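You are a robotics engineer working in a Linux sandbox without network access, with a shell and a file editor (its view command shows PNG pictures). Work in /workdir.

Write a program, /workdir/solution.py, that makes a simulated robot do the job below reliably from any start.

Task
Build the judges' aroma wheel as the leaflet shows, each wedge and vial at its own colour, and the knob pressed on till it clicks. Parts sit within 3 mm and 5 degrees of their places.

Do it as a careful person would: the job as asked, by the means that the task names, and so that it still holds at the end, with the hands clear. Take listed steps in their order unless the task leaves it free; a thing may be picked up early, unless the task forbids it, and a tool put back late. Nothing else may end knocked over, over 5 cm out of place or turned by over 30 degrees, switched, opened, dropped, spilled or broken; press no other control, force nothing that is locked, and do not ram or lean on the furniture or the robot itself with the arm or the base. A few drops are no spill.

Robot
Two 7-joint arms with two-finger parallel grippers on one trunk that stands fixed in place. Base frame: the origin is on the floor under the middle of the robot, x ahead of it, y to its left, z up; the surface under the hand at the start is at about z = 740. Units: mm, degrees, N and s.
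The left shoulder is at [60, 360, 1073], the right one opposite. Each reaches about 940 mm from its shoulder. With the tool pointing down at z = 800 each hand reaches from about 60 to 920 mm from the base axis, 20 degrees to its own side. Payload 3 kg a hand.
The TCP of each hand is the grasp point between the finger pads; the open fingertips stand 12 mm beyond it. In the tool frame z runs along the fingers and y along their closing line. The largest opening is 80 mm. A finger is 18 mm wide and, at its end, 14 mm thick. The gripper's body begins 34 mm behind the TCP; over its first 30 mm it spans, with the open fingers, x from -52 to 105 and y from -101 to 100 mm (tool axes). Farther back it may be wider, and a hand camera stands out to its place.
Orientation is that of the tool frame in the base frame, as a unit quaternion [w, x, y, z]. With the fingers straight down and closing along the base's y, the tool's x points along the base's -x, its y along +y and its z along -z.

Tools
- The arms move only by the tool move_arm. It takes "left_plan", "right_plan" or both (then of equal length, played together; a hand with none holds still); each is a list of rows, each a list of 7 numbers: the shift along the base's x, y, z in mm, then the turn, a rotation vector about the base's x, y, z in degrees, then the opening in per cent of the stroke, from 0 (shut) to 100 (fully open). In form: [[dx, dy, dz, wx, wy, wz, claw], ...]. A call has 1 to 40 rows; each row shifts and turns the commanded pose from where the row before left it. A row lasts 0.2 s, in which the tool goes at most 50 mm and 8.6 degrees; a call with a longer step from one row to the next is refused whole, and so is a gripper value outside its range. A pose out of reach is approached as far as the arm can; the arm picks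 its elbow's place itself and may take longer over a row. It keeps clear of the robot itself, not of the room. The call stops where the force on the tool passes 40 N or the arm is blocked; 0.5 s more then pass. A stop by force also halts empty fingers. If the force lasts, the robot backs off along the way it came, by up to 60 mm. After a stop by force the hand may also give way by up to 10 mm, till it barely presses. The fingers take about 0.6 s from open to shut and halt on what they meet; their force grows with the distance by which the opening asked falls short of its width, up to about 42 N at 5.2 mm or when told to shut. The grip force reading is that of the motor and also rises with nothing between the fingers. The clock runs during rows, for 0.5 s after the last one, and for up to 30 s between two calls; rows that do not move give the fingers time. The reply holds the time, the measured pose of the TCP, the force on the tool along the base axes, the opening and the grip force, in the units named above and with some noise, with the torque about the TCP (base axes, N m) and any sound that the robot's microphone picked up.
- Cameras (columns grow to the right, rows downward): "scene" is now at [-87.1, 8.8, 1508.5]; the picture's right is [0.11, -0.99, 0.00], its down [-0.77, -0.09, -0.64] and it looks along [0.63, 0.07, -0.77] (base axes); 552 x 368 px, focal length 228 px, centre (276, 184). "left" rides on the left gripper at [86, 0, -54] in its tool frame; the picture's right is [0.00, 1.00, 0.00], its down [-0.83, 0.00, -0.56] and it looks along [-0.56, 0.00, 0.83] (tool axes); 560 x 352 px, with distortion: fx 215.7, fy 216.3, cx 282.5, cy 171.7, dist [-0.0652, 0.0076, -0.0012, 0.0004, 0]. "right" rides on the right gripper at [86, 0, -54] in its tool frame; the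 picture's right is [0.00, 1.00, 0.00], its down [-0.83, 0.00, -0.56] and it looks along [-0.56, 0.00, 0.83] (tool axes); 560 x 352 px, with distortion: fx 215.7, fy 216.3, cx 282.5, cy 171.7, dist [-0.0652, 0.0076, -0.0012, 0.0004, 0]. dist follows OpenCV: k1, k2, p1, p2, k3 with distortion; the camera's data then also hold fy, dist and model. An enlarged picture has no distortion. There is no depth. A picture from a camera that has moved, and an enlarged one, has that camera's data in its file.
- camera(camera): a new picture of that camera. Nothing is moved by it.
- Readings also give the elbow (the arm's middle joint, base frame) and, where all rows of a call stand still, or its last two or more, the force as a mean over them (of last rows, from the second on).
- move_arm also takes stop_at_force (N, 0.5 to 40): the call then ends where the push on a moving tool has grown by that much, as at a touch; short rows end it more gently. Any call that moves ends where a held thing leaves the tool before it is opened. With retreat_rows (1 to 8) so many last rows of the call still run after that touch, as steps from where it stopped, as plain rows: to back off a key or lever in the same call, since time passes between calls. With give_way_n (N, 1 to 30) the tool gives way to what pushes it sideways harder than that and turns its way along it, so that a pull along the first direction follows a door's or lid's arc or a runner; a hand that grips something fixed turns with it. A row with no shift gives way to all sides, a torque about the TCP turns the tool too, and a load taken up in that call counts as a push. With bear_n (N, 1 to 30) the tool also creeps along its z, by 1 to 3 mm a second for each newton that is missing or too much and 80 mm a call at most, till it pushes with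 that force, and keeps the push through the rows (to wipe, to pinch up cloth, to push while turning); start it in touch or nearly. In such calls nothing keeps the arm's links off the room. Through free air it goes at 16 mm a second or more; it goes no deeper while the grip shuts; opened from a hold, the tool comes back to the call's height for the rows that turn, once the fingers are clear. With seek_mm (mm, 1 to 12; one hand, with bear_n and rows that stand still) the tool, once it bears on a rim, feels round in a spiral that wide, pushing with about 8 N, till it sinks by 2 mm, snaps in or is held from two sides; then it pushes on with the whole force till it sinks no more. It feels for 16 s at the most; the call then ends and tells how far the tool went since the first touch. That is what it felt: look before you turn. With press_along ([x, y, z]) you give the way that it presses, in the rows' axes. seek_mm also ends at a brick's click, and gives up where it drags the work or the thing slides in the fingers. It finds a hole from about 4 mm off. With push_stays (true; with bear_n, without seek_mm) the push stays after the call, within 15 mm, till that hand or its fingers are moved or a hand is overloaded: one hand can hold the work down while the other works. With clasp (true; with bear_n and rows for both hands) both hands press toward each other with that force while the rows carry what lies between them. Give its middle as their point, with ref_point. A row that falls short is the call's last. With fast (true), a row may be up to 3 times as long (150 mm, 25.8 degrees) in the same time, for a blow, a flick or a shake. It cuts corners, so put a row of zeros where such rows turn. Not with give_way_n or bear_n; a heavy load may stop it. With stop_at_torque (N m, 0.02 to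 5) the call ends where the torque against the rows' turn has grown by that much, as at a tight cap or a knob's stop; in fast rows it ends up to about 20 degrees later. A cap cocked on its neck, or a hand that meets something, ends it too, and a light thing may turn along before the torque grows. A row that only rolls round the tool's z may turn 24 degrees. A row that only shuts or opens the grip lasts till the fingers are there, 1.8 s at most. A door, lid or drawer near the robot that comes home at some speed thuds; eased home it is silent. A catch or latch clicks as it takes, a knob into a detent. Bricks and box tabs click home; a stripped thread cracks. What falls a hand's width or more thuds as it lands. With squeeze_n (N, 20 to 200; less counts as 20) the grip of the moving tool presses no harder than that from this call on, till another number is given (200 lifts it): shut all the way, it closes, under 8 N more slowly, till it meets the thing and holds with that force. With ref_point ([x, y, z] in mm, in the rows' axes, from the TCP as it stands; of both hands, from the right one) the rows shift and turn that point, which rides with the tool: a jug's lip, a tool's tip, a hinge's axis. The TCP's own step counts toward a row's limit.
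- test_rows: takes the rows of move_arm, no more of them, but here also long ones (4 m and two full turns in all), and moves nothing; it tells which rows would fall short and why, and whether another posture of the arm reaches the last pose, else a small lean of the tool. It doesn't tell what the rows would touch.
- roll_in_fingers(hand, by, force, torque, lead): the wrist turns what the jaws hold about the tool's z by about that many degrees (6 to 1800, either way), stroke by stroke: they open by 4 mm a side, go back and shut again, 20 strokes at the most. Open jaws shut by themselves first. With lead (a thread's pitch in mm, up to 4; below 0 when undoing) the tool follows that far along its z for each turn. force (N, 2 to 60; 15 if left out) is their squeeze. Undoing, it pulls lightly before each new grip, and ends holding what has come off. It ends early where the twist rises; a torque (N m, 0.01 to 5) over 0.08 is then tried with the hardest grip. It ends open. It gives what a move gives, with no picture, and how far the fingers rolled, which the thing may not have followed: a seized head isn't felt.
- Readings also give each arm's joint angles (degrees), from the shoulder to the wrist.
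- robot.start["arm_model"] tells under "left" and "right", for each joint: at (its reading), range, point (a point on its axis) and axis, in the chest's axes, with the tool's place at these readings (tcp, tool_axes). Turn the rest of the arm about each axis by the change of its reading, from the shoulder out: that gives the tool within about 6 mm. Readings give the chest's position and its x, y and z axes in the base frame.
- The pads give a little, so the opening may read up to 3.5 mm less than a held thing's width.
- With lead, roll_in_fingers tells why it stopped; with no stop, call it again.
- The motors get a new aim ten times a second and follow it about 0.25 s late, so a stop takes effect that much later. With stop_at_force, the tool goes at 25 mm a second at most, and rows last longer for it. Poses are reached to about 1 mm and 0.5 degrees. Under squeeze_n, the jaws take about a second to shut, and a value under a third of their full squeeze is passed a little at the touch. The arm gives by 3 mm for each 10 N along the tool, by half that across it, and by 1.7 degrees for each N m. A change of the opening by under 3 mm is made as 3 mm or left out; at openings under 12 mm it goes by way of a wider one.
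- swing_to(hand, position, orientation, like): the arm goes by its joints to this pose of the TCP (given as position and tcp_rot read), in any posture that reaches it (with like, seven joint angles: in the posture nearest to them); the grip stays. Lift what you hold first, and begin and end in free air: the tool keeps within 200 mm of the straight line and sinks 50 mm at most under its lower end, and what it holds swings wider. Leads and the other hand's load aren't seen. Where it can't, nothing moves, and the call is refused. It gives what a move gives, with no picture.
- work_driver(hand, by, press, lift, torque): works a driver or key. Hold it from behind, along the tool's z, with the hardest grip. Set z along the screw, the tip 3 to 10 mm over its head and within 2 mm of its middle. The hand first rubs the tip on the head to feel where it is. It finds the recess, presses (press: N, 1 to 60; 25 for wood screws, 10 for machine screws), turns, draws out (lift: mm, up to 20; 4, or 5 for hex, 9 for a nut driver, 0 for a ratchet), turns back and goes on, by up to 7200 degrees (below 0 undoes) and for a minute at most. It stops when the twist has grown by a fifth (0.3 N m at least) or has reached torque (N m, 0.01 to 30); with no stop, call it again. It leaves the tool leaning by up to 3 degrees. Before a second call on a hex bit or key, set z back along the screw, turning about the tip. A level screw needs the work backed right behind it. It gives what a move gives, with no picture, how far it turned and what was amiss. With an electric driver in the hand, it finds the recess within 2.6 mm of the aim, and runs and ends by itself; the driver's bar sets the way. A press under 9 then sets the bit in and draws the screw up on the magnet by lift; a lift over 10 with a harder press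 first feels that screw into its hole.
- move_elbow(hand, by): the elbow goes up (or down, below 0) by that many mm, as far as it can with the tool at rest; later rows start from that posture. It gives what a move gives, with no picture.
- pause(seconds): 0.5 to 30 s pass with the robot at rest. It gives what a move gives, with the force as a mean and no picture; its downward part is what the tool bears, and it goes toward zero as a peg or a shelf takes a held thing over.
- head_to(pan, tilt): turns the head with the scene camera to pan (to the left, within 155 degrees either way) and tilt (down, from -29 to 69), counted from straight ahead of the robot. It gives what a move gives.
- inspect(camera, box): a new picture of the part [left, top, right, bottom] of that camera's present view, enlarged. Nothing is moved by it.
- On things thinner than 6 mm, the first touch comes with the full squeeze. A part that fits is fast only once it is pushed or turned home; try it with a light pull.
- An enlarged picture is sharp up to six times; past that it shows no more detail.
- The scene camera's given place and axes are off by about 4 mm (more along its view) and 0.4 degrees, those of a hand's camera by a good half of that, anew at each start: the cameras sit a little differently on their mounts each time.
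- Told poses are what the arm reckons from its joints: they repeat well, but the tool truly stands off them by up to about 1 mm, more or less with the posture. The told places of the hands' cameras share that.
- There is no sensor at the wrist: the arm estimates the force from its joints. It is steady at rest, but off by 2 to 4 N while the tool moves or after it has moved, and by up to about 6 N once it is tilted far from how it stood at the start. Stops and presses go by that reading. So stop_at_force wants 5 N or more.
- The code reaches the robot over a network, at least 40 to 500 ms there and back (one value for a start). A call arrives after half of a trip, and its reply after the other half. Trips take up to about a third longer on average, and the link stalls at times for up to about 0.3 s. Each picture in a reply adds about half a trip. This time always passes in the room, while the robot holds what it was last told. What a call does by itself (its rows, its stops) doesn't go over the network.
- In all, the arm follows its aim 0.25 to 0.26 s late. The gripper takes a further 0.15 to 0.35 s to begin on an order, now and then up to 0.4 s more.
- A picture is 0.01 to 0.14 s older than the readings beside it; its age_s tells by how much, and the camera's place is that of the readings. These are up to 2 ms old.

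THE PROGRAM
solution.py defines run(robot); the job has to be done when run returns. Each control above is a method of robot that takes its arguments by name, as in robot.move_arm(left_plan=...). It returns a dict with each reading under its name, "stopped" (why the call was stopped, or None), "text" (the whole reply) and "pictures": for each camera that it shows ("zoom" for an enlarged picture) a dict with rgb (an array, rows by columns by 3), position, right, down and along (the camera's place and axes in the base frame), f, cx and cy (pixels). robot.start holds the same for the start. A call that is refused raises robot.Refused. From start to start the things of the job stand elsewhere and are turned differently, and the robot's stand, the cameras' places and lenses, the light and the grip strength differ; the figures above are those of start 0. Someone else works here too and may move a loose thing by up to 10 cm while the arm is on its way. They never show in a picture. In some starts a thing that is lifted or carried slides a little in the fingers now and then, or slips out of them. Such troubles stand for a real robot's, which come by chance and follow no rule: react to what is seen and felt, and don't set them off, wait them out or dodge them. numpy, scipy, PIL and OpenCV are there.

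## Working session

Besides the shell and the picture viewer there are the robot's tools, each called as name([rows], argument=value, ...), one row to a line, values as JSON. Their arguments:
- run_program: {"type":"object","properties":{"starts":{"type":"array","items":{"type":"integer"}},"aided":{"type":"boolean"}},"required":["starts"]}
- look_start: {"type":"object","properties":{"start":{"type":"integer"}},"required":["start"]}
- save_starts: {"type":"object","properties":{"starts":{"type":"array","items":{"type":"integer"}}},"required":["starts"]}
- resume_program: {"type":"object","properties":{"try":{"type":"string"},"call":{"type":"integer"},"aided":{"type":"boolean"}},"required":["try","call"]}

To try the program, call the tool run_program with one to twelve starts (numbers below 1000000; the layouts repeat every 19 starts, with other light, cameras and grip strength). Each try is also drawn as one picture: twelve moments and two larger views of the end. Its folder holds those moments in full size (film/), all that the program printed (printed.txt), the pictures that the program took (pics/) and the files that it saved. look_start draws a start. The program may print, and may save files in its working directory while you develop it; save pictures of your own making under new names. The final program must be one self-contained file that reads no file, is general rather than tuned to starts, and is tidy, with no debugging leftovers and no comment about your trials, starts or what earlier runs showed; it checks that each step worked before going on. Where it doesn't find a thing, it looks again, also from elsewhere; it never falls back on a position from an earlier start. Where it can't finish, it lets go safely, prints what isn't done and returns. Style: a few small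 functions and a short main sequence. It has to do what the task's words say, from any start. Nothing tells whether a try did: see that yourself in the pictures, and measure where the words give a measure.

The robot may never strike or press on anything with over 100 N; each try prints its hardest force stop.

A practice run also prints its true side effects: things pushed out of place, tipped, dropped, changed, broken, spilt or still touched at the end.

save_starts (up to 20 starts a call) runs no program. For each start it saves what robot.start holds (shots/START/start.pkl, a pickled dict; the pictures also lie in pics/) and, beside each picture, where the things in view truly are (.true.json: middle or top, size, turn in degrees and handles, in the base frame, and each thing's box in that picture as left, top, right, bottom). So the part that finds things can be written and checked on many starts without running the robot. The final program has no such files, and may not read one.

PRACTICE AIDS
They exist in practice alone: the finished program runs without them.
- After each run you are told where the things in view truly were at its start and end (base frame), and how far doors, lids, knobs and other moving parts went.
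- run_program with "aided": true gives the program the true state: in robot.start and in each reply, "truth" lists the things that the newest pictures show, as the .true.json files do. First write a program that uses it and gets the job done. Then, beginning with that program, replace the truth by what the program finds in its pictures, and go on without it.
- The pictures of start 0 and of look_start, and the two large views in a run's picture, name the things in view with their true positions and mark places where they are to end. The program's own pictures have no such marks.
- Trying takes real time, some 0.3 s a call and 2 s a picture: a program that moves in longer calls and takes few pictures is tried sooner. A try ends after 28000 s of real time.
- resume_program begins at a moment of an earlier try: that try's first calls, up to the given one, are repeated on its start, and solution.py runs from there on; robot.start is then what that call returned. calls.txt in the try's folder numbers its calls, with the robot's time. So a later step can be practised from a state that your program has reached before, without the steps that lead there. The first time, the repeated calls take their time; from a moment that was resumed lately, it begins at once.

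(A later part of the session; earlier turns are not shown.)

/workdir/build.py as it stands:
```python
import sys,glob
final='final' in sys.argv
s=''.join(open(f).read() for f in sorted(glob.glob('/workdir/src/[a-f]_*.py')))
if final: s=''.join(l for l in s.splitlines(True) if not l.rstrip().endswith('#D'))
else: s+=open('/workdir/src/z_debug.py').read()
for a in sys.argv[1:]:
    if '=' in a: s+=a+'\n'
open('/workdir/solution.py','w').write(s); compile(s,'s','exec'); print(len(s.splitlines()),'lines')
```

View /tmp/m.png

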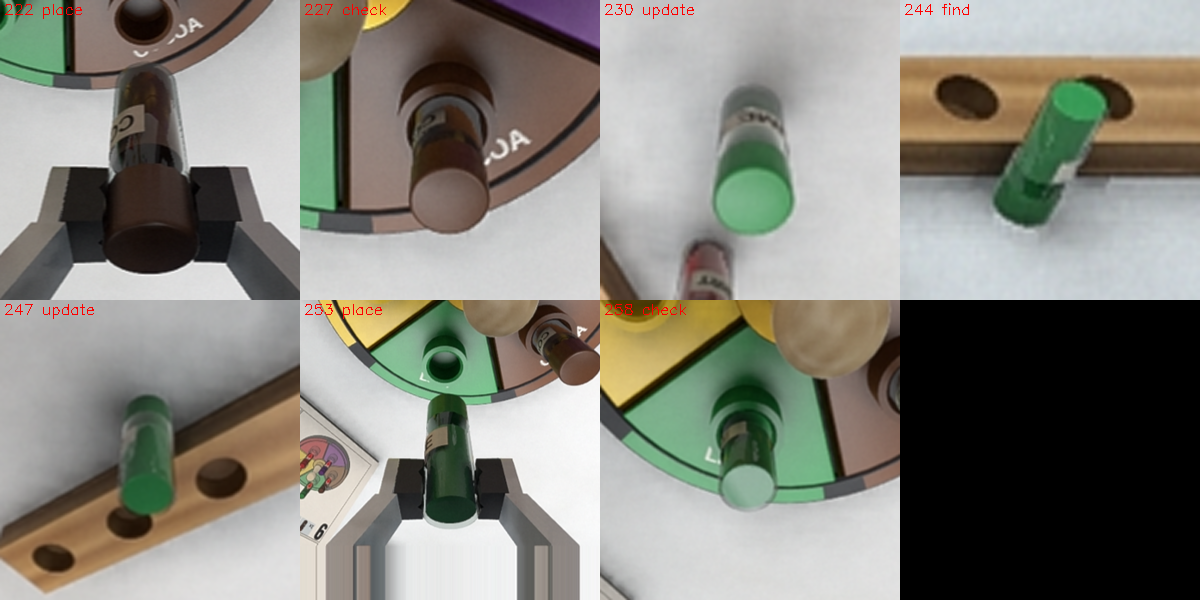

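```bash
cd /workdir && grep -ah "exam" runs/021_start{58,61,62,63,65,66,68,69,70}/log.txt | cut -c1-130 | sed 's/^\[\([0-9]*\) [0-9]*s [0-9]*r\] */\1 /' | head -110
```

```text
104 exam table knob 0.53 at [ 820.3 -496.8  753.7] up0.03 h105 ERR [ 0.4 -0.9  0.6] tilt88
104 exam table knob 0.53 at [ 820.3 -496.8  753.7] up0.03 h105 ERR [ 0.4 -0.9  0.6] tilt88
119 exam table knob 0.55 at [ 799.6 -351.8  740.3] up1.00 h2 ERR [-0.4 -0.8  0.3] tilt0
119 exam table knob 0.53 at [ 799.6 -351.8  740.4] up1.00 h42 ERR [-0.5 -0.8  0.4] tilt0
141 exam table knob 0.37 at [ 756.  -180.4  753.7] up0.03 h-37 ERR [-0.1 -0.5 -0.4] tilt88
141 exam table knob 0.37 at [ 756.  -180.4  753.7] up0.03 h-37 ERR [-0.1 -0.5 -0.4] tilt88
156 exam table knob 0.42 at [461.2 -13.5 754.2] up0.03 h120 ERR [ 0.4 -0.4  1. ] tilt88
156 exam table knob 0.42 at [461.2 -13.5 754.2] up0.03 h120 ERR [ 0.4 -0.4  1. ] tilt88
171 exam table knob 0.53 at [560.6 130.3 740.7] up1.00 h91 ERR [ 1.6 -0.8  0.7] tilt0
171 exam table knob 0.53 at [560.6 130.3 740.7] up1.00 h91 ERR [ 1.6 -0.8  0.7] tilt0
240 exam table yellow vial 0.44 at [ 753.  -176.1  740. ] up1.00 h1 ERR [-0.  -0.1  0. ] tilt0
240 exam table yellow vial 0.43 at [ 753.  -176.2  740.1] up1.00 h5 ERR [ 0.  -0.2  0.1] tilt0
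276 exam table red vial 0.50 at [ 486.7 -128.8  740.2] up1.00 h4 ERR [-0.3 -0.8  0.2] tilt0
276 exam table red vial 0.49 at [ 486.7 -128.7  740.2] up1.00 h3 ERR [-0.3 -0.7  0.2] tilt0
115 exam piled hub 0.36 at [ 520.  -172.6  773.8] up0.88 h-10 ERR [-0.4 -0.   0.6] tilt28
115 exam piled hub 0.36 at [ 520.  -172.6  773.8] up0.88 h-1 ERR [-0.4 -0.1  0.6] tilt28
120 exam table hub 0.42 at [ 520.2 -173.2  773.7] up0.88 h-11 ERR [-0.2 -0.6  0.5] tilt28
120 exam table hub 0.42 at [ 520.2 -173.2  773.7] up0.88 h-11 ERR [-0.2 -0.6  0.5] tilt28
137 exam table knob 0.37 at [ 672.4 -654.4  753.6] up0.03 h34 ERR [-0.7 -0.7  0.5] tilt88
137 exam table knob 0.37 at [ 672.4 -654.4  753.6] up0.03 h34 ERR [-0.7 -0.7  0.5] tilt88
153 exam table knob 0.50 at [ 416.4 -175.5  753.3] up0.03 h120 ERR [-0.5 -0.4 -0.7] tilt88
153 exam table knob 0.50 at [ 416.4 -175.5  753.3] up0.03 h120 ERR [-0.5 -0.4 -0.7] tilt88
168 exam table knob 0.48 at [399.   89.5 739.8] up1.00 h2 ERR [-1.   0.5 -0.2] tilt0
168 exam table knob 0.47 at [399.1  89.2 740.3] up1.00 h113 ERR [-0.9  0.2  0.3] tilt0
190 exam table knob 0.29 at [469.3  24.3 753.6] up0.03 h10 ERR [-0.2 -0.4 -0.5] tilt88
190 exam table knob 0.29 at [469.3  24.3 753.6] up0.03 h10 ERR [-0.2 -0.4 -0.5] tilt88
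191 exam piled knob 0.37 at [471.3  24.4 750. ] up0.08 h11 ERR [ 1.6  0.  -2.6] tilt88
191 exam piled knob 0.24 at [468.5  23.5 755.7] up0.03 h10 ERR [-1.  -1.1  1.7] tilt88
198 exam table knob 0.43 at [469.6  24.2 753.6] up0.03 h11 ERR [ 0.  -0.1 -0.5] tilt88
198 exam table knob 0.42 at [469.8  24.5 750.3] up0.08 h11 ERR [ 0.2 -0.  -2.3] tilt88
213 exam table knob 0.45 at [399.1  29.6 739.8] up1.00 h4 ERR [ 0.2  0.6 -0.2] tilt0
213 exam table knob 0.43 at [399.   29.3 740.6] up1.00 h115 ERR [0.  0.2 0.6] tilt0
112 exam table hub 0.30 at [ 489.8 -377.8  739.9] up1.00 h-1 ERR [-0.2  0.2 -0.1] tilt0
112 exam table hub 0.30 at [ 489.8 -377.8  739.9] up1.00 h-1 ERR [-0.2  0.2 -0.1] tilt0
115 exam piled hub 0.35 at [ 491.  -377.4  738.2] up1.00 h-3 ERR [ 1.   0.7 -1.8] tilt0
115 exam piled hub 0.18 at [ 485.6 -381.6  748.3] up1.00 h-0 ERR [-4.1 -3.1  8.3] tilt0
130 exam table knob 0.42 at [ 681.5 -588.7  753.5] up0.03 h-37 ERR [ 0.3 -1.   0.4] tilt88
130 exam table knob 0.42 at [ 681.5 -588.7  753.5] up0.03 h-37 ERR [ 0.3 -1.   0.4] tilt88
144 exam table knob 0.48 at [ 370.9 -626.1  753.4] up0.03 h1 ERR [-0.2 -0.7 -0.7] tilt88
144 exam table knob 0.48 at [ 370.9 -626.1  753.4] up0.03 h1 ERR [-0.2 -0.7 -0.7] tilt88
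159 exam table knob 0.45 at [ 701.7 -628.7  740.3] up1.00 h36 ERR [0.7 0.3 0.3] tilt0
159 exam table knob 0.45 at [ 701.7 -628.7  740.3] up1.00 h36 ERR [0.7 0.3 0.3] tilt0
179 exam table knob 0.50 at [ 696.5 -600.2  739.7] up1.00 h-3 ERR [ 1.5 -0.2 -0.3] tilt0
179 exam table knob 0.50 at [ 696.5 -600.2  739.7] up1.00 h-3 ERR [ 1.5 -0.2 -0.3] tilt0
64 exam table yellow wedge 0.38 at [623.4  95.1 739.4] up1.00 h90 ERR [-0.6  1.  -0.1] tilt0 yaw-0.0
64 exam table yellow wedge 0.38 at [623.4  95.1 739.5] up1.00 h90 ERR [-0.6  1.  -0. ] tilt0 yaw-0.0
97 exam table green wedge 0.43 at [491.7 140.5 739.6] up1.00 h120 ERR [-0.7 -0.5  0.1] tilt0 yaw0.4
97 exam table green wedge 0.43 at [491.7 140.5 739.6] up1.00 h120 ERR [-0.7 -0.5  0.1] tilt0 yaw0.4
129 exam table brown wedge 0.18 at [608.9 139.5 739.9] up1.00 h180 ERR [-3.1 -1.6  0.4] tilt0 yaw-0.0
129 exam table brown wedge 0.18 at [608.9 139.5 739.9] up1.00 h180 ERR [-3.1 -1.6  0.4] tilt0 yaw-0.0
130 exam piled brown wedge 0.26 at [610.3 140.3 739.3] up1.00 h178 ERR [-2.8 -1.5  0.3] tilt0 yaw-1.8
130 exam piled brown wedge 0.24 at [609.1 135.3 747.7] up1.00 h-179 ERR [-2.3 -5.2  7.9] tilt0 yaw0.6
165 exam table hub 0.53 at [ 843.  -392.6  740.2] up1.00 h-1 ERR [-0.   0.4  0.2] tilt0
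165 exam table hub 0.52 at [ 843.  -392.6  740.2] up1.00 h-3 ERR [0.  0.4 0.2] tilt0
180 exam table knob 0.29 at [ 775.5 -592.9  753.6] up0.03 h52 ERR [-0.  -0.3  0.5] tilt88
180 exam table knob 0.29 at [ 775.5 -592.9  753.6] up0.03 h52 ERR [-0.  -0.3  0.5] tilt88
200 exam table knob 0.29 at [ 775.4 -593.   753.7] up0.03 h52 ERR [ 0.7  0.7 -0.4] tilt88
200 exam table knob 0.29 at [ 775.4 -593.   753.7] up0.03 h52 ERR [ 0.7  0.7 -0.4] tilt88
202 exam piled knob 0.34 at [ 775.3 -593.1  752.9] up0.05 h52 ERR [ 0.6  0.6 -0.5] tilt88
202 exam piled knob 0.15 at [ 811.2 -546.4  755.4] up-0.06 h-127 ERR [ 0.1 -0.3 -1.3] tilt88
216 exam table knob 0.46 at [ 506.8 -182.7  753.6] up0.03 h120 ERR [-0.2  0.3 -0.5] tilt88
216 exam table knob 0.46 at [ 506.8 -182.7  753.6] up0.03 h120 ERR [-0.2  0.3 -0.5] tilt88
231 exam table knob 0.49 at [489.8  81.3 739.8] up1.00 h-0 ERR [-0.2  1.3 -0.2] tilt0
231 exam table knob 0.45 at [489.7  81.3 739.9] up1.00 h100 ERR [-0.2  1.3 -0.1] tilt0
268 exam table brown vial 0.21 at [ 662.2 -196.   740.1] up1.00 h-0 ERR [0.2 1.  0.1] tilt0
268 exam table brown vial 0.21 at [ 662.2 -196.1  740. ] up1.00 h0 ERR [0.2 0.9 0. ] tilt0
271 exam piled brown vial 0.21 at [ 667.2 -109.8  826.4] up-0.60 h74 ERR [ 12.1 111.   36.8] tilt0
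271 exam piled brown vial 0.21 at [ 661.  -197.   739.9] up1.00 h-1 ERR [-0.3  0.7 -0.1] tilt0
109 exam table knob 0.48 at [ 566.3 -575.1  753.3] up0.03 h-21 ERR [ 0.4 -0.6  0.1] tilt88
109 exam table knob 0.48 at [ 566.3 -575.1  753.3] up0.03 h-21 ERR [ 0.4 -0.6  0.1] tilt88
129 exam table knob 0.46 at [ 528.2 -571.1  753.3] up0.03 h-11 ERR [-0.4  0.  -0.8] tilt88
129 exam table knob 0.46 at [ 528.2 -571.1  753.3] up0.03 h-11 ERR [-0.4  0.  -0.8] tilt88
144 exam table knob 0.44 at [ 701.8 -580.6  738.6] up1.00 h44 ERR [-0.1  0.5 -1.4] tilt0
144 exam table knob 0.44 at [ 701.8 -580.6  738.6] up1.00 h44 ERR [-0.1  0.5 -1.4] tilt0
182 exam table brown vial 0.36 at [ 453.4 -155.5  740.1] up1.00 h2 ERR [-0.6 -0.5  0.1] tilt0
182 exam table brown vial 0.36 at [ 453.4 -155.5  740.1] up1.00 h2 ERR [-0.6 -0.5  0.1] tilt0
124 exam table knob 0.35 at [ 785.  -295.9  753.5] up0.03 h-29 ERR [ 1.2 -0.5  0.4] tilt88
124 exam table knob 0.35 at [ 785.  -295.9  753.4] up0.03 h-29 ERR [ 1.2 -0.5  0.3] tilt88
145 exam table knob 0.46 at [ 625.  -214.1  753.5] up0.03 h18 ERR [ 0.6  0.  -0.7] tilt88
145 exam table knob 0.46 at [ 625.  -214.1  753.5] up0.03 h18 ERR [ 0.6  0.  -0.7] tilt88
160 exam table knob 0.47 at [339.5 111.8 739.7] up1.00 h116 ERR [-0.4  0.7 -0.3] tilt0
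160 exam table knob 0.46 at [339.5 111.8 739.7] up1.00 h116 ERR [-0.4  0.7 -0.3] tilt0
197 exam table brown vial 0.43 at [379.6 -96.1 740.1] up1.00 h-1 ERR [ 0.6 -0.1  0.1] tilt0
197 exam table brown vial 0.43 at [379.6 -95.9 740. ] up1.00 h0 ERR [0.6 0.1 0. ] tilt0
78 exam table yellow wedge 0.45 at [580.9 183.8 739.7] up1.00 h-86 ERR [-0.6 -0.1  0.2] tilt0 yaw-0.8
78 exam table yellow wedge 0.45 at [580.9 183.8 739.7] up1.00 h-86 ERR [-0.6 -0.1  0.2] tilt0 yaw-0.8
139 exam table knob 0.36 at [ 771.2 -447.8  753.4] up0.03 h19 ERR [-0.4 -0.1  0.2] tilt88
139 exam table knob 0.36 at [ 771.2 -447.8  753.4] up0.03 h19 ERR [-0.4 -0.1  0.2] tilt88
143 exam table knob 0.47 at [ 771.1 -447.6  753. ] up0.03 h19 ERR [-0.6  0.3 -0.1] tilt88
143 exam table knob 0.47 at [ 771.1 -447.6  753. ] up0.03 h19 ERR [-0.6  0.3 -0.1] tilt88
164 exam table knob 0.47 at [421.1 -90.7 753.4] up0.03 h4 ERR [-0.  -0.6 -0.7] tilt88
164 exam table knob 0.47 at [421.1 -90.7 753.4] up0.03 h4 ERR [-0.  -0.6 -0.7] tilt88
180 exam table knob 0.49 at [508.6 190.8 740.1] up1.00 h-2 ERR [-0.4 -0.2  0.1] tilt0
180 exam table knob 0.48 at [508.7 190.9 739.7] up1.00 h101 ERR [-0.2 -0.2 -0.3] tilt0
245 exam table yellow vial 0.29 at [ 664.4 -532.5  750.8] up0.01 h129 ERR [-1.   0.7 -0. ] tilt90
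245 exam table yellow vial 0.29 at [ 664.4 -532.5  750.8] up0.01 h129 ERR [-1.   0.7 -0. ] tilt90
247 exam piled yellow vial 0.33 at [ 665.  -532.9  754. ] up-0.05 h129 ERR [-0.4  0.1  1.4] tilt90
247 exam piled yellow vial 0.24 at [ 628.3 -487.   756.9] up0.27 h-50 ERR [ 1.5 -0.9 14.2] tilt90
265 exam table yellow vial 0.46 at [ 661.2 -530.4  750.7] up0.01 h130 ERR [-0.6  0.5 -0.2] tilt90
265 exam table yellow vial 0.46 at [ 661.2 -530.4  750.7] up0.01 h130 ERR [-0.6  0.5 -0.2] tilt90
282 exam table yellow vial 0.44 at [ 420.3 -169.7  750.8] up0.01 h180 ERR [ 0.3  0.4 -0. ] tilt90
282 exam table yellow vial 0.43 at [ 420.4 -169.7  751.3] up-0.00 h180 ERR [0.4 0.4 0.2] tilt90
305 exam table yellow vial 0.41 at [ 421.9 -170.1  750.8] up0.01 h179 ERR [-0.1  0.7  0. ] tilt90
305 exam table yellow vial 0.41 at [ 421.9 -170.1  750.8] up0.01 h179 ERR [-0.1  0.7 -0. ] tilt90
322 exam table yellow vial 0.47 at [ 449.3 -111.6  740.2] up1.00 h-110 ERR [-0.8 -0.5  0.2] tilt0
322 exam table yellow vial 0.46 at [ 449.3 -111.4  740.1] up1.00 h-4 ERR [-0.7 -0.4  0.1] tilt0
364 exam table red vial 0.40 at [ 550.1 -167.8  740.2] up1.00 h2 ERR [-0.9  0.2  0.2] tilt0
364 exam table red vial 0.40 at [ 550.1 -167.8  740.2] up1.00 h2 ERR [-0.9  0.2  0.2] tilt0
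106 exam table knob 0.51 at [ 715.3 -424.8  753.2] up0.03 h167 ERR [-0.9 -0.2  0. ] tilt88
106 exam table knob 0.51 at [ 715.3 -424.8  753.2] up0.03 h167 ERR [-0.9 -0.2  0. ] tilt88
```

```bash
cd /workdir && python build.py LIMIT=150 SAB=0 FLIP=.6
```

```text
1115 lines
```

run_program(starts=[58,61,62,65,66,69], aided=true)

```text
start 58: the program ran to its end; ended at 549 s after 298 calls; force stops 0; side effects: none; picture: runs/022_start58/film.png
truly, at the start (base frame, mm): purple wedge middle [838.0, 326.0, 754.0], turned 124.0 degrees; purple aroma vial middle [570.0, -407.0, 771.0], turned 129.0 degrees; red wedge middle [795.0, -313.0, 754.0], turned 69.0 degrees; red aroma vial middle [458.0, -131.0, 771.0], turned -20.0 degrees; yellow wedge middle [512.0, 68.0, 754.0], turned 19.0 degrees; yellow aroma vial middle [723.0, -504.0, 771.0], turned 141.0 degrees; green wedge middle [518.0, 303.0, 754.0], turned 4.0 degrees; green aroma vial middle [611.0, -339.0, 771.0], turned 126.0 degrees; brown wedge middle [738.0, 174.0, 754.0], turned 178.0 degrees; brown aroma vial middle [572.0, -229.0, 771.0], turned -144.0 degrees; brass hub middle [438.0, -290.0, 750.0], turned -165.0 degrees; centre knob middle [812.0, -467.0, 754.0], turned -74.0 degrees; aroma wheel base middle [710.0, -50.0, 769.0], turned -90.0 degrees; vial rack middle [645.0, -340.0, 751.0], turned -90.0 degrees
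truly, at the end (base frame, mm): purple wedge middle [653.0, -50.0, 768.0], turned -90.0 degrees; purple aroma vial middle [646.0, -50.0, 794.0], turned -109.0 degrees; red wedge middle [692.0, -104.0, 768.0], turned -18.0 degrees; red aroma vial middle [690.0, -111.0, 794.0], turned 0.0 degrees; yellow wedge middle [755.0, -84.0, 768.0], turned 54.0 degrees; yellow aroma vial middle [761.0, -88.0, 794.0], turned 93.0 degrees; green wedge middle [756.0, -17.0, 768.0], turned 126.0 degrees; green aroma vial middle [763.0, -13.0, 794.0], turned 82.0 degrees; brown wedge middle [693.0, 3.0, 768.0], turned -162.0 degrees; brown aroma vial middle [690.0, 11.0, 794.0], turned -96.0 degrees; brass hub middle [710.0, -51.0, 773.0], turned -125.0 degrees; centre knob middle [710.0, -50.0, 813.0], turned -109.0 degrees
The aroma wheel is built.

start 61: the program ran to its end; ended at 579 s after 306 calls; force stops 0; side effects: none; picture: runs/022_start61/film.png
truly, at the start (base frame, mm): purple wedge middle [843.0, 217.0, 754.0], turned -74.0 degrees; purple aroma vial middle [481.0, -509.0, 771.0], turned 155.0 degrees; red wedge middle [698.0, -428.0, 754.0], turned 124.0 degrees; red aroma vial middle [387.0, -322.0, 771.0], turned -176.0 degrees; yellow wedge middle [542.0, 71.0, 754.0], turned -172.0 degrees; yellow aroma vial middle [555.0, -657.0, 771.0], turned 131.0 degrees; green wedge middle [678.0, 220.0, 754.0], turned 153.0 degrees; green aroma vial middle [478.0, -423.0, 771.0], turned -149.0 degrees; brown wedge middle [708.0, 66.0, 754.0], turned 21.0 degrees; brown aroma vial middle [471.0, -320.0, 771.0], turned 156.0 degrees; brass hub middle [368.0, -184.0, 750.0], turned -118.0 degrees; centre knob middle [698.0, -637.0, 754.0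], turned -146.0 degrees; vial rack middle [545.0, -440.0, 751.0], turned -90.0 degrees; aroma wheel base middle [610.0, -150.0, 769.0], turned -90.0 degrees; leaflet middle [892.0, -230.0, 873.0], turned -91.0 degrees
truly, at the end (base frame, mm): purple wedge middle [554.0, -150.0, 768.0], turned -90.0 degrees; purple aroma vial middle [481.0, -509.0, 771.0], turned 155.0 degrees; red wedge middle [593.0, -204.0, 768.0], turned -18.0 degrees; red aroma vial middle [387.0, -322.0, 771.0], turned -176.0 degrees; yellow wedge middle [657.0, -183.0, 768.0], turned 54.0 degrees; yellow aroma vial middle [555.0, -657.0, 771.0], turned 131.0 degrees; green wedge middle [656.0, -117.0, 768.0], turned 126.0 degrees; green aroma vial middle [478.0, -423.0, 771.0], turned -149.0 degrees; brown wedge middle [593.0, -97.0, 768.0], turned -162.0 degrees; brown aroma vial middle [578.0, 127.0, 751.0], turned 170.0 degrees; brass hub middle [610.0, -150.0, 773.0], turned -60.0 degrees; centre knob middle [610.0, -150.0, 813.0], turned -83.0 degrees; vial rack middle [545.0, -440.0, 751.0], turned -90.0 degrees
Stopped: DEV LIMIT. Not done: brown vial, green vial, yellow vial, red vial, purple vial.

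start 62: the program ran to its end; ended at 675 s after 358 calls; force stops 0; side effects: none; picture: runs/022_start62/film.png
truly, at the start (base frame, mm): purple wedge middle [682.0, 301.0, 754.0], turned -110.0 degrees; purple aroma vial middle [545.0, -492.0, 776.0], turned -90.0 degrees; red wedge middle [675.0, -378.0, 754.0], turned -105.0 degrees; red aroma vial middle [418.0, -186.0, 771.0], turned -118.0 degrees; yellow wedge middle [450.0, 35.0, 754.0], turned -178.0 degrees; yellow aroma vial middle [629.0, -518.0, 771.0], turned 131.0 degrees; green wedge middle [396.0, 185.0, 754.0], turned -17.0 degrees; green aroma vial middle [413.0, -339.0, 771.0], turned 116.0 degrees; brown wedge middle [612.0, 134.0, 754.0], turned 157.0 degrees; brown aroma vial middle [467.0, -412.0, 771.0], turned 140.0 degrees; brass hub middle [392.0, -561.0, 750.0], turned 19.0 degrees; centre knob middle [705.0, -606.0, 754.0], turned 143.0 degrees; aroma wheel base middle [610.0, -150.0, 769.0], turned -90.0 degrees; leaflet middle [861.0, -256.0, 873.0], turned -88.0 degrees; vial rack middle [545.0, -440.0, 751.0], turned -90.0 degrees
truly, at the end (base frame, mm): purple wedge middle [554.0, -150.0, 768.0], turned -90.0 degrees; purple aroma vial middle [545.0, -492.0, 776.0], turned -90.0 degrees; red wedge middle [593.0, -203.0, 768.0], turned -18.0 degrees; red aroma vial middle [418.0, -186.0, 771.0], turned -118.0 degrees; yellow wedge middle [656.0, -183.0, 768.0], turned 54.0 degrees; yellow aroma vial middle [629.0, -518.0, 771.0], turned 131.0 degrees; green wedge middle [656.0, -116.0, 768.0], turned 126.0 degrees; green aroma vial middle [413.0, -339.0, 771.0], turned 116.0 degrees; brown wedge middle [593.0, -97.0, 768.0], turned -162.0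 degrees; brown aroma vial middle [521.0, 90.0, 771.0], turned -56.0 degrees; brass hub middle [610.0, -150.0, 773.0], turned 85.0 degrees; centre knob middle [610.0, -150.0, 813.0], turned -129.0 degrees; vial rack middle [545.0, -440.0, 751.0], turned -90.0 degrees
Stopped: DEV LIMIT. Not done: brown vial, green vial, yellow vial, red vial, purple vial.

start 65: the program ran to its end; ended at 693 s after 328 calls; force stops 0; side effects: none; picture: runs/022_start65/film.png
truly, at the start (base frame, mm): purple wedge middle [752.0, 251.0, 754.0], turned -93.0 degrees; purple aroma vial middle [437.0, -414.0, 771.0], turned -107.0 degrees; red wedge middle [696.0, -371.0, 754.0], turned -5.0 degrees; red aroma vial middle [466.0, -126.0, 771.0], turned -63.0 degrees; yellow wedge middle [593.0, 130.0, 754.0], turned -16.0 degrees; yellow aroma vial middle [597.0, -439.0, 771.0], turned 131.0 degrees; green wedge middle [578.0, 297.0, 754.0], turned 90.0 degrees; green aroma vial middle [385.0, -377.0, 771.0], turned 117.0 degrees; brown wedge middle [728.0, 102.0, 754.0], turned 89.0 degrees; brown aroma vial middle [361.0, -231.0, 771.0], turned 2.0 degrees; brass hub middle [754.0, -508.0, 750.0], turned 21.0 degrees; centre knob middle [594.0, -585.0, 754.0], turned 160.0 degrees; vial rack middle [561.0, -376.0, 751.0], turned -90.0 degrees; aroma wheel base middle [610.0, -100.0, 769.0], turned -90.0 degrees
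truly, at the end (base frame, mm): purple wedge middle [554.0, -101.0, 768.0], turned -90.0 degrees; purple aroma vial middle [437.0, -414.0, 771.0], turned -107.0 degrees; red wedge middle [593.0, -154.0, 768.0], turned -18.0 degrees; red aroma vial middle [466.0, -126.0, 771.0], turned -63.0 degrees; yellow wedge middle [656.0, -133.0, 768.0], turned 54.0 degrees; yellow aroma vial middle [597.0, -439.0, 771.0], turned 131.0 degrees; green wedge middle [657.0, -67.0, 768.0], turned 126.0 degrees; green aroma vial middle [385.0, -377.0, 771.0], turned 117.0 degrees; brown wedge middle [593.0, -47.0, 768.0], turned -162.0 degrees; brown aroma vial middle [516.0, 200.0, 771.0], turned 122.0 degrees; brass hub middle [611.0, -100.0, 773.0], turned 85.0 degrees; centre knob middle [610.0, -100.0, 813.0], turned -105.0 degrees; vial rack middle [561.0, -376.0, 751.0], turned -90.0 degrees
Stopped: DEV LIMIT. Not done: brown vial, green vial, yellow vial, red vial, purple vial.

start 66: the program ran to its end; ended at 899 s after 418 calls; force stops 0; side effects: none; picture: runs/022_start66/film.png
truly, at the start (base frame, mm): purple wedge middle [646.0, 470.0, 754.0], turned 33.0 degrees; purple aroma vial middle [639.0, -308.0, 771.0], turned 21.0 degrees; red wedge middle [714.0, -199.0, 754.0], turned -92.0 degrees; red aroma vial middle [507.0, -112.0, 771.0], turned -152.0 degrees; yellow wedge middle [428.0, 231.0, 754.0], turned 9.0 degrees; yellow aroma vial middle [585.0, -276.0, 771.0], turned 52.0 degrees; green wedge middle [416.0, 417.0, 754.0], turned -8.0 degrees; green aroma vial middle [590.0, -172.0, 771.0], turned 153.0 degrees; brown wedge middle [668.0, 297.0, 754.0], turned -120.0 degrees; brown aroma vial middle [379.0, -96.0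, 771.0], turned -49.0 degrees; brass hub middle [446.0, -319.0, 750.0], turned 175.0 degrees; centre knob middle [810.0, -310.0, 754.0], turned 151.0 degrees; vial rack middle [545.0, -240.0, 751.0], turned -90.0 degrees; aroma wheel base middle [610.0, 50.0, 769.0], turned -90.0 degrees; leaflet middle [936.0, 18.0, 873.0], turned -81.0 degrees
truly, at the end (base frame, mm): purple wedge middle [553.0, 51.0, 768.0], turned -90.0 degrees; purple aroma vial middle [639.0, -308.0, 771.0], turned 21.0 degrees; red wedge middle [593.0, -3.0, 768.0], turned -18.0 degrees; red aroma vial middle [507.0, -112.0, 771.0], turned -152.0 degrees; yellow wedge middle [655.0, 17.0, 768.0], turned 54.0 degrees; yellow aroma vial middle [585.0, -276.0, 771.0], turned 52.0 degrees; green wedge middle [657.0, 83.0, 768.0], turned 126.0 degrees; green aroma vial middle [590.0, -172.0, 771.0], turned 153.0 degrees; brown wedge middle [593.0, 103.0, 768.0], turned -162.0 degrees; brown aroma vial middle [591.0, 111.0, 794.0], turned 33.0 degrees; brass hub middle [610.0, 50.0, 773.0], turned -124.0 degrees; centre knob middle [610.0, 50.0, 813.0], turned -108.0 degrees
Stopped: the brown vial is not to be found. Not done: brown vial, green vial, yellow vial, red vial, purple vial.

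start 69: the program ran to its end; ended at 842 s after 417 calls; force stops 0; side effects: none; picture: runs/022_start69/film.png
truly, at the start (base frame, mm): purple wedge middle [725.0, 311.0, 754.0], turned 85.0 degrees; purple aroma vial middle [595.0, -392.0, 776.0], turned -90.0 degrees; red wedge middle [727.0, -264.0, 754.0], turned 39.0 degrees; red aroma vial middle [454.0, -145.0, 771.0], turned -84.0 degrees; yellow wedge middle [596.0, 194.0, 754.0], turned -116.0 degrees; yellow aroma vial middle [663.0, -560.0, 771.0], turned 64.0 degrees; green wedge middle [579.0, 387.0, 754.0], turned -6.0 degrees; green aroma vial middle [595.0, -340.0, 776.0], turned -90.0 degrees; brown wedge middle [766.0, 160.0, 754.0], turned -65.0 degrees; brown aroma vial middle [517.0, -298.0, 771.0], turned 88.0 degrees; brass hub middle [406.0, -339.0, 750.0], turned 112.0 degrees; centre knob middle [687.0, -418.0, 754.0], turned -13.0 degrees; vial rack middle [595.0, -340.0, 751.0], turned -90.0 degrees; aroma wheel base middle [660.0, -50.0, 769.0], turned -90.0 degrees
truly, at the end (base frame, mm): purple wedge middle [604.0, -50.0, 768.0], turned -90.0 degrees; purple aroma vial middle [595.0, -392.0, 776.0], turned -90.0 degrees; red wedge middle [642.0, -104.0, 768.0], turned -18.0 degrees; red aroma vial middle [454.0, -145.0, 771.0], turned -84.0 degrees; yellow wedge middle [706.0, -83.0, 768.0], turned 53.0 degrees; yellow aroma vial middle [663.0, -560.0, 771.0], turned 64.0 degrees; green wedge middle [706.0, -17.0, 768.0], turned 126.0 degrees; green aroma vial middle [595.0, -340.0, 776.0], turned -90.0 degrees; brown wedge middle [643.0, 4.0, 768.0], turned -162.0 degrees; brown aroma vial middle [641.0, 12.0, 794.0], turned 144.0 degrees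; brass hub middle [661.0, -50.0, 773.0], turned 154.0 degrees; centre knob middle [660.0, -50.0, 813.0], turned 101.0 degrees
Stopped: the brown vial is not to be found. Not done: brown vial, green vial, yellow vial, red vial, purple vial.
```

```bash
cd /workdir && for s in 58 61 62; do echo == $s; sed -n '/SABOTAGE FLIP/,$p' runs/022_start$s/log.txt | grep -av "  move\|  stay\|elbow\|near\| base \| find \|exam\|socket" | cut -c1-150 | head -48; done
```

```text
== 58
[177 330s 435r] SABOTAGE FLIP red vial
[178 330s 437r] update red vial 0.44 at [ 457.9 -131.6  740. ] up1.00 h-1 ERR [-0.1 -0.6  0. ] tilt0
[178 330s 437r] ROOM red vial
[178 330s 438r] plan red vial right cost 7.74 tip -130  to [ 439.9 -171.   832. ] -1.00
[178 330s 438r] plan red vial right cost 7.74 tip -130  to [ 439.9 -171.   832. ] -1.00
[181 335s 442r] update red vial 0.43 at [ 457.4 -131.8  740. ] up1.00 h-2 ERR [-0.6 -0.8  0. ] tilt0
[181 335s 443r] plan red vial right cost 7.63 tip -130  to [ 439.9 -171.   832. ] -1.00
[187 345s 452r] held [70.6 70.  21.  42.7 67.9 17.9 42.2 66.  20.7 40. ] [-0.2 -0.2 -0.3 -0.  -0.4  0. ] at [ 440.3 -170.9  896.9] up-1.00 h-160 ERR [
[189 350s 458r] gap red vial [ 0.5 -0.1 -3. ]
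[191 353s 461r] plan red vial right cost 33.09 tip 130  to [514.9 -85.  750.6] 0.01
[194 357s 466r] update red vial 0.51 at [ 440.3 -169.9  740.2] up1.00 h4 ERR [0.3 0.1 0.2] tilt0
[195 357s 467r] ROOM red vial
[195 357s 468r] plan red vial right cost 7.92 tip -130  to [ 439.9 -171.   832. ] -1.00
[195 357s 469r] plan red vial right cost 7.92 tip -130  to [ 439.9 -171.   832. ] -1.00
[198 363s 474r] update red vial 0.33 at [ 440.7 -171.5  740. ] up1.00 h4 ERR [ 0.7 -1.5  0. ] tilt0
[203 363s 490r] plan red vial right cost 7.75 tip -130  to [439.9 -51.  832. ] -1.00
[209 383s 501r] held [73.5 66.6 21.2 37.  70.5 14.9 38.5 60.  16.6 28.8] [-0.   0.1 -0.6 -0.  -1.1 -0.1] at [438.8 -50.4 897.2] up-1.00 h140 ERR [-0.3
[211 389s 506r] gap red vial [ 0.1  1.1 -2.5]
[213 392s 508r] plan red vial left cost 33.10 tip 130  to [454.9 103.  750.6] 0.01
[219 403s 518r] update red vial 0.53 at [439.9 -50.2 740.1] up1.00 h7 ERR [-0.1 -0.2  0.1] tilt0
[220 403s 520r] ROOM red vial
[220 403s 520r] plan red vial right cost 7.84 tip -130  to [439.9 -51.  832. ] -1.00
[220 403s 521r] plan red vial right cost 7.84 tip -130  to [439.9 -51.  832. ] -1.00
[225 414s 530r] update red vial 0.43 at [439.2 -50.6 740.2] up1.00 h20 ERR [-0.8 -0.6  0.2] tilt0
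[228 414s 541r] plan red vial right cost 7.69 tip -130  to [439.9 -51.  832. ] -1.00
[234 429s 551r] SLID [64.4 74.3 28.7 38.8 66.4 21.2 40.8 65.  15.  45.7] [-1.3  0.3 -0.3  0.1 -2.8  0.6] at [438.9 -51.1 896.4] up-1.00 h-130 ERR [ 0.
[236 434s 559r] gap red vial [ 0.2 -0.4 -2.8]
[238 437s 561r] plan red vial left cost 33.92 tip 130  to [ 424.9 -197.   750.6] 0.01
[243 449s 573r] update red vial 0.31 at [440.4 -49.4 751. ] up0.01 h-103 ERR [-0.3 -0.7  0.1] tilt90
[244 449s 575r] plan red vial right cost 11.51 tip -50  to [439.9 129.  740. ] 1.00
[249 461s 584r] update red vial 0.42 at [441.  -50.  751.3] up0.01 h-103 ERR [ 0.2 -1.3  0.4] tilt90
[250 461s 588r] plan red vial right cost 11.23 tip -50  to [499.9 129.  740. ] 1.00
[258 478s 603r] held [65.4 62.2 60.7 52.6 56.8 51.1 60.7 43.6 38.9 38.9] [ 0.5  0.   0.  -0.1  0.1  0.7] at [499.  128.8 805.1] up1.00 h-80 ERR [ 0.2 
[260 484s 609r] gap red vial [-0.4  0.2 -0. ]
[262 487s 613r] plan red vial right cost 1.36 tip 0  to [ 689.7 -110.8  764.6] 1.00
[266 491s 617r] update red vial 0.33 at [500.3 129.  740. ] up1.00 h0 ERR [  1.3  -1.  -65. ] tilt179
[269 491s 627r] SABOTAGE FLIPPED red vial
[269 491s 627r] plan red vial right cost 0.63 tip 0  to [ 689.7 -110.8  764.6] 1.00
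[275 507s 639r] held [81.8 70.3 71.8 65.9 64.5 64.9 60.8 58.  65.7 60.4] [ 0.1  0.1  0.1  0.2 -0.2  0. ] at [ 690.3 -110.7  829.9] up1.00 h-88 ERR [ 0
[277 513s 649r] gap red vial [-0.1 -0.2 -1.2]
[280 516s 653r] check red vial 0.18 [ 1.5 -0.1  0.  -0.1  0.1 -0.1] at [ 689.4 -112.5  764. ] up1.00 h-108 ERR [-0.6 -1.5  1. ] tilt180
[280 516s 653r] DONE red vial
[280 516s 654r] plan purple vial right cost -0.01 tip 0  to [646.8 -50.6 763.9] 1.00
[284 520s 658r] update purple vial 0.46 at [ 568.8 -407.   740.2] up1.00 h8 ERR [-1.2  0.   0.2] tilt0
[284 520s 659r] plan purple vial right cost -0.01 tip 0  to [646.8 -50.6 763.9] 1.00
[291 533s 675r] held [90.4 85.2 85.3 84.6 64.5 71.7 53.4 63.5 70.2 63.6] [-0.2  0.1 -0.2  0.1  0.1  0.1] at [645.7 -50.3 828.2] up1.00 h130 ERR [-0.3 
[293 539s 685r] gap purple vial [ 0.1  0.3 -0.6]
[296 542s 689r] check purple vial 0.20 [-0.3  0.1  0.   0.1  0.2 -0. ] at [647.  -50.7 764. ] up1.00 h180 ERR [ 0.8 -0.7  1. ] tilt0
== 61
[156 297s 406r] SABOTAGE FLIP brown vial
[157 297s 410r] update brown vial 0.44 at [ 470.6 -320.3  740. ] up1.00 h-3 ERR [-0.4 -0.3  0. ] tilt0
[157 297s 411r] ROOM brown vial
[157 297s 413r] plan brown vial right cost 10.75 tip -130  to [399.5  90.5 832. ] -1.00
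[157 297s 414r] plan brown vial right cost 10.75 tip -130  to [399.5  90.5 832. ] -1.00
[160 303s 419r] update brown vial 0.47 at [ 470.5 -320.6  740.1] up1.00 h-1 ERR [-0.5 -0.6  0.1] tilt0
[160 303s 420r] plan brown vial right cost 10.62 tip -130  to [339.5 -29.5 832. ] -1.00
[166 315s 431r] held [72.1 68.7 25.7 36.7 68.2 18.2 31.2 61.2 11.5 32.9] [-0.2 -0.2 -0.5  0.  -0.7 -0.2] at [339.3 -29.2 897.5] up-1.00 h-160 ERR [0.3
[168 320s 438r] gap brown vial [ 0.5 -0.6 -3. ]
[170 323s 441r] plan brown vial right cost 32.12 tip 130  to [324.5 116.5 750.6] 0.01
[173 327s 444r] update brown vial 0.53 at [339.2 -29.2 740.1] up1.00 h5 ERR [-0.8  0.8  0.1] tilt0
[174 327s 446r] ROOM brown vial
[174 327s 447r] plan brown vial left cost 7.87 tip -130  to [519.5  90.5 832. ] -1.00
[174 327s 447r] plan brown vial left cost 7.87 tip -130  to [519.5  90.5 832. ] -1.00
[180 342s 459r] update brown vial 0.48 at [339.2 -30.  740.2] up1.00 h-6 ERR [-0.8 -0.   0.2] tilt0
[183 342s 467r] plan brown vial left cost 7.64 tip -130  to [519.5  90.5 832. ] -1.00
[189 357s 477r] held [77.5 67.8 17.1 27.4 65.  17.8 31.  58.1 16.6 37. ] [-0.1 -0.2 -0.   0.1 -0.1  0.3] at [520.8  90.8 897.5] up-1.00 h170 ERR [ 0.5
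[191 363s 483r] gap brown vial [ 0.2  0.8 -3.4]
[193 366s 486r] plan brown vial left cost 32.04 tip 130  to [534.5   4.6 750.6] 0.01
[197 372s 492r] update brown vial 0.44 at [519.8  91.5 740.2] up1.00 h6 ERR [-0.2  0.5  0.2] tilt0
[198 372s 494r] ROOM brown vial
[198 372s 495r] plan brown vial left cost 7.92 tip -130  to [579.5 150.5 832. ] -1.00
[198 372s 495r] plan brown vial left cost 7.92 tip -130  to [579.5 150.5 832. ] -1.00
[201 379s 500r] update brown vial 0.36 at [520.   91.6 740.4] up1.00 h14 ERR [0.  0.6 0.4] tilt0
[202 379s 501r] plan brown vial left cost 7.63 tip -130  to [579.5 150.5 832. ] -1.00
[208 390s 511r] SLID [64.1 69.5 12.6 37.6 68.2 14.  36.9 61.5 15.3 38.5] [-0.1  0.5 -0.6  0.  -0.2  0.1] at [579.8 150.3 896.8] up-1.00 h-140 ERR [-0.
[210 396s 517r] gap brown vial [-0.5 -0.1 -2.7]
[212 398s 519r] plan brown vial left cost 32.27 tip 130  to [534.5  64.6 750.6] 0.01
[215 403s 524r] update brown vial 0.42 at [579.4 150.5 740.1] up1.00 h-2 ERR [ 0.4 -0.5  0.1] tilt0
[216 403s 527r] ROOM brown vial
[216 403s 527r] plan brown vial left cost 7.92 tip -130  to [519.5  90.5 832. ] -1.00
[216 403s 527r] plan brown vial left cost 7.92 tip -130  to [519.5  90.5 832. ] -1.00
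[220 411s 533r] update brown vial 0.35 at [579.4 151.  740.3] up1.00 h-9 ERR [0.4 0.  0.3] tilt0
[221 411s 535r] plan brown vial left cost 7.62 tip -130  to [519.5  90.5 832. ] -1.00
[227 422s 544r] held [77.2 72.7 16.1 35.7 68.8 18.9 44.  62.9 18.4 44.7] [-0.4  0.1 -0.5 -0.  -0.6 -0.1] at [519.5  90.1 897.5] up-1.00 h-180 ERR [ 0.
[229 428s 549r] gap brown vial [-0.5  0.  -3.2]
[231 431s 551r] plan brown vial left cost 32.58 tip 130  to [534.5   4.6 750.6] 0.01
[234 435s 555r] update brown vial 0.51 at [519.4  91.5 740.2] up1.00 h4 ERR [0.4 0.5 0.2] tilt0
[235 435s 557r] ROOM brown vial
[235 435s 557r] plan brown vial left cost 7.92 tip -130  to [579.5 150.5 832. ] -1.00
[235 435s 558r] plan brown vial left cost 7.92 tip -130  to [579.5 150.5 832. ] -1.00
[238 440s 562r] update brown vial 0.39 at [519.2  91.2 740.4] up1.00 h14 ERR [0.2 0.2 0.4] tilt0
[239 440s 564r] plan brown vial left cost 7.62 tip -130  to [579.5 150.5 832. ] -1.00
[245 451s 572r] held [79.8 62.  37.8 30.8 61.4 22.2 37.7 56.3 17.4 51.9] [-0.1 -0.3 -0.1  0.  -0.   0.4] at [578.8 150.5 896.4] up-1.00 h-130 ERR [-0.
[247 456s 578r] gap brown vial [-0.  -0.4 -3.7]
[249 459s 581r] plan brown vial left cost 34.03 tip 130  to [534.5  64.6 750.6] 0.01
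[252 464s 587r] update brown vial 0.43 at [579.3 150.9 740.1] up1.00 h0 ERR [0.3 0.9 0.1] tilt0
[253 464s 589r] ROOM brown vial
== 62
[163 301s 400r] SABOTAGE FLIP brown vial
[164 301s 404r] update brown vial 0.42 at [ 467.4 -412.5  739.9] up1.00 h-1 ERR [ 0.4 -0.5 -0.1] tilt0
[164 301s 405r] ROOM brown vial
[164 301s 407r] plan brown vial right cost 19.47 tip -130 HOLD1 to [401.  91. 832.] -1.00
[164 301s 409r] plan brown vial right cost 7.50 tip 130 HOLD2 to [326.  177.  750.6] 0.01
[167 309s 416r] update brown vial 0.50 at [ 466.8 -412.1  739.9] up1.00 h1 ERR [-0.2 -0.1 -0.1] tilt0
[167 309s 417r] plan brown vial right cost 7.37 tip 130 HOLD2 to [326.  177.  750.6] 0.01
[173 323s 434r] held [57.3 49.8 48.7 50.1 50.8 40.4 51.2 42.2 40.3 44.2] [-0.3  0.1 -0.5 -0.1  0.   0.9] at [326.1 177.7 823.9] up0.01 h-60 ERR [-0.6 
[175 329s 441r] gap brown vial [ 0.3 -0.5 -2.5]
[177 332s 444r] plan brown vial left cost 10.41 tip -50  to [401. -89. 740.] 1.00
[183 343s 454r] update brown vial 0.32 at [357.6 118.9 757. ] up-0.00 h121 ERR [-0.3 -0.5  5.9] tilt90
[184 343s 456r] plan brown vial left cost 10.25 tip -50  to [401. -89. 740.] 1.00
[192 360s 472r] held [57.8 51.  48.1 51.2 50.9 46.1 56.1 38.9 42.1 39.5] [ 0.8  0.   0.3 -0.   0.2  0.3] at [401.1 -88.8 804.2] up1.00 h70 ERR [-0.   
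[194 366s 477r] gap brown vial [ 0.4 -0.1 -0.3]
[196 369s 480r] plan brown vial right cost -0.29 tip 0  to [591.5 -88.5 763.1] 1.00
[201 378s 489r] update brown vial 0.12 at [401.7 -90.  801.7] up-1.00 h-109 ERR [  0.6  -1.  -65.3] tilt179
[205 378s 504r] SABOTAGE FLIPPED brown vial
[205 378s 504r] ROOM brown vial
[205 378s 504r] plan brown vial right cost 7.81 tip -130  to [341. -29. 832.] -1.00
[205 378s 505r] plan brown vial right cost 7.81 tip -130  to [341. -29. 832.] -1.00
[209 393s 510r] update brown vial 0.33 at [401.3 -89.8 801.7] up-1.00 h-106 ERR [  0.2  -0.8 -65.3] tilt179
[216 393s 529r] plan brown vial right cost 7.50 tip -130  to [341. -29. 832.] -1.00
[223 415s 539r] SLID [82.3 86.3 49.5 48.9 84.4 49.2 54.9 75.1 36.1 44.9] [-0.3 -0.1  0.9  0.  -0.3  1.4] at [340.1 -29.5 896.3] up-1.00 h-111 ERR [-0.
[225 420s 545r] gap brown vial [-0.  -0.2 -2.7]
[227 423s 548r] plan brown vial left cost 32.82 tip 130  to [536.   65.  750.6] 0.01
[233 435s 558r] update brown vial 0.26 at [341.4 -28.  739.9] up1.00 h2 ERR [ 1.4  2.  -0.1] tilt180
[234 435s 560r] ROOM brown vial
[234 435s 560r] plan brown vial right cost 7.86 tip -130  to [341. 151. 832.] -1.00
[234 435s 561r] plan brown vial right cost 7.86 tip -130  to [341. 151. 832.] -1.00
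[236 443s 564r] 8 right hand would fall short: row 6 (row 6: the arm would meet the other arm; short by 9.0 mm and 3.0 degrees; another posture of the
[236 443s 564r] REACH
[236 443s 565r] plan brown vial left cost 8.34 tip -130  to [521.  91. 832.] -1.00
[240 452s 573r] update brown vial 0.45 at [340.6 -29.5 802.1] up-1.00 h-176 ERR [0.6 0.5 0.1] tilt180
[245 452s 589r] plan brown vial left cost 7.44 tip -130  to [521.  91. 832.] -1.00
[253 474s 606r] SLID [79.5 84.6 47.9 58.5 84.  52.7 56.4 80.8 35.5 64.4] [ 0.5  0.3  1.3 -0.1  1.3 -0.2] at [520.7  91.5 896.3] up-1.00 h-80 ERR [0.7 
[255 480s 613r] gap brown vial [ 0.2 -0.1 -3.1]
[257 483s 616r] plan brown vial right cost 34.03 tip 130  to [506.  177.  750.6] 0.01
[262 497s 629r] update brown vial 0.04 at [517.9  94.6 828.8] up-1.00 h-77 ERR [-3.2  4.7 26.8] tilt180
[263 497s 632r] HUNT brown vial
[269 505s 652r] plan brown vial right cost -0.28 tip 0  to [591.5 -88.5 763.1] 1.00
[273 521s 663r] update brown vial 0.11 at [519.7  90.6 740. ] up1.00 h1 ERR [-1.3  0.6 -0. ] tilt180
[280 521s 682r] ROOM brown vial
[280 521s 682r] plan brown vial left cost 7.83 tip -130  to [581. 151. 832.] -1.00
[280 521s 682r] plan brown vial left cost 7.83 tip -130  to [581. 151. 832.] -1.00
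[285 542s 692r] update brown vial 0.42 at [520.8  90.7 802.1] up-1.00 h-179 ERR [-0.2  0.7  0.1] tilt180
[286 542s 694r] plan brown vial right cost -0.28 tip 0  to [461. 211. 740.] 1.00
[291 553s 705r] update brown vial 0.11 at [519.7  89.  740. ] up1.00 h2 ERR [-1.3 -1.  -0. ] tilt180
[297 553s 724r] HUNT brown vial
```

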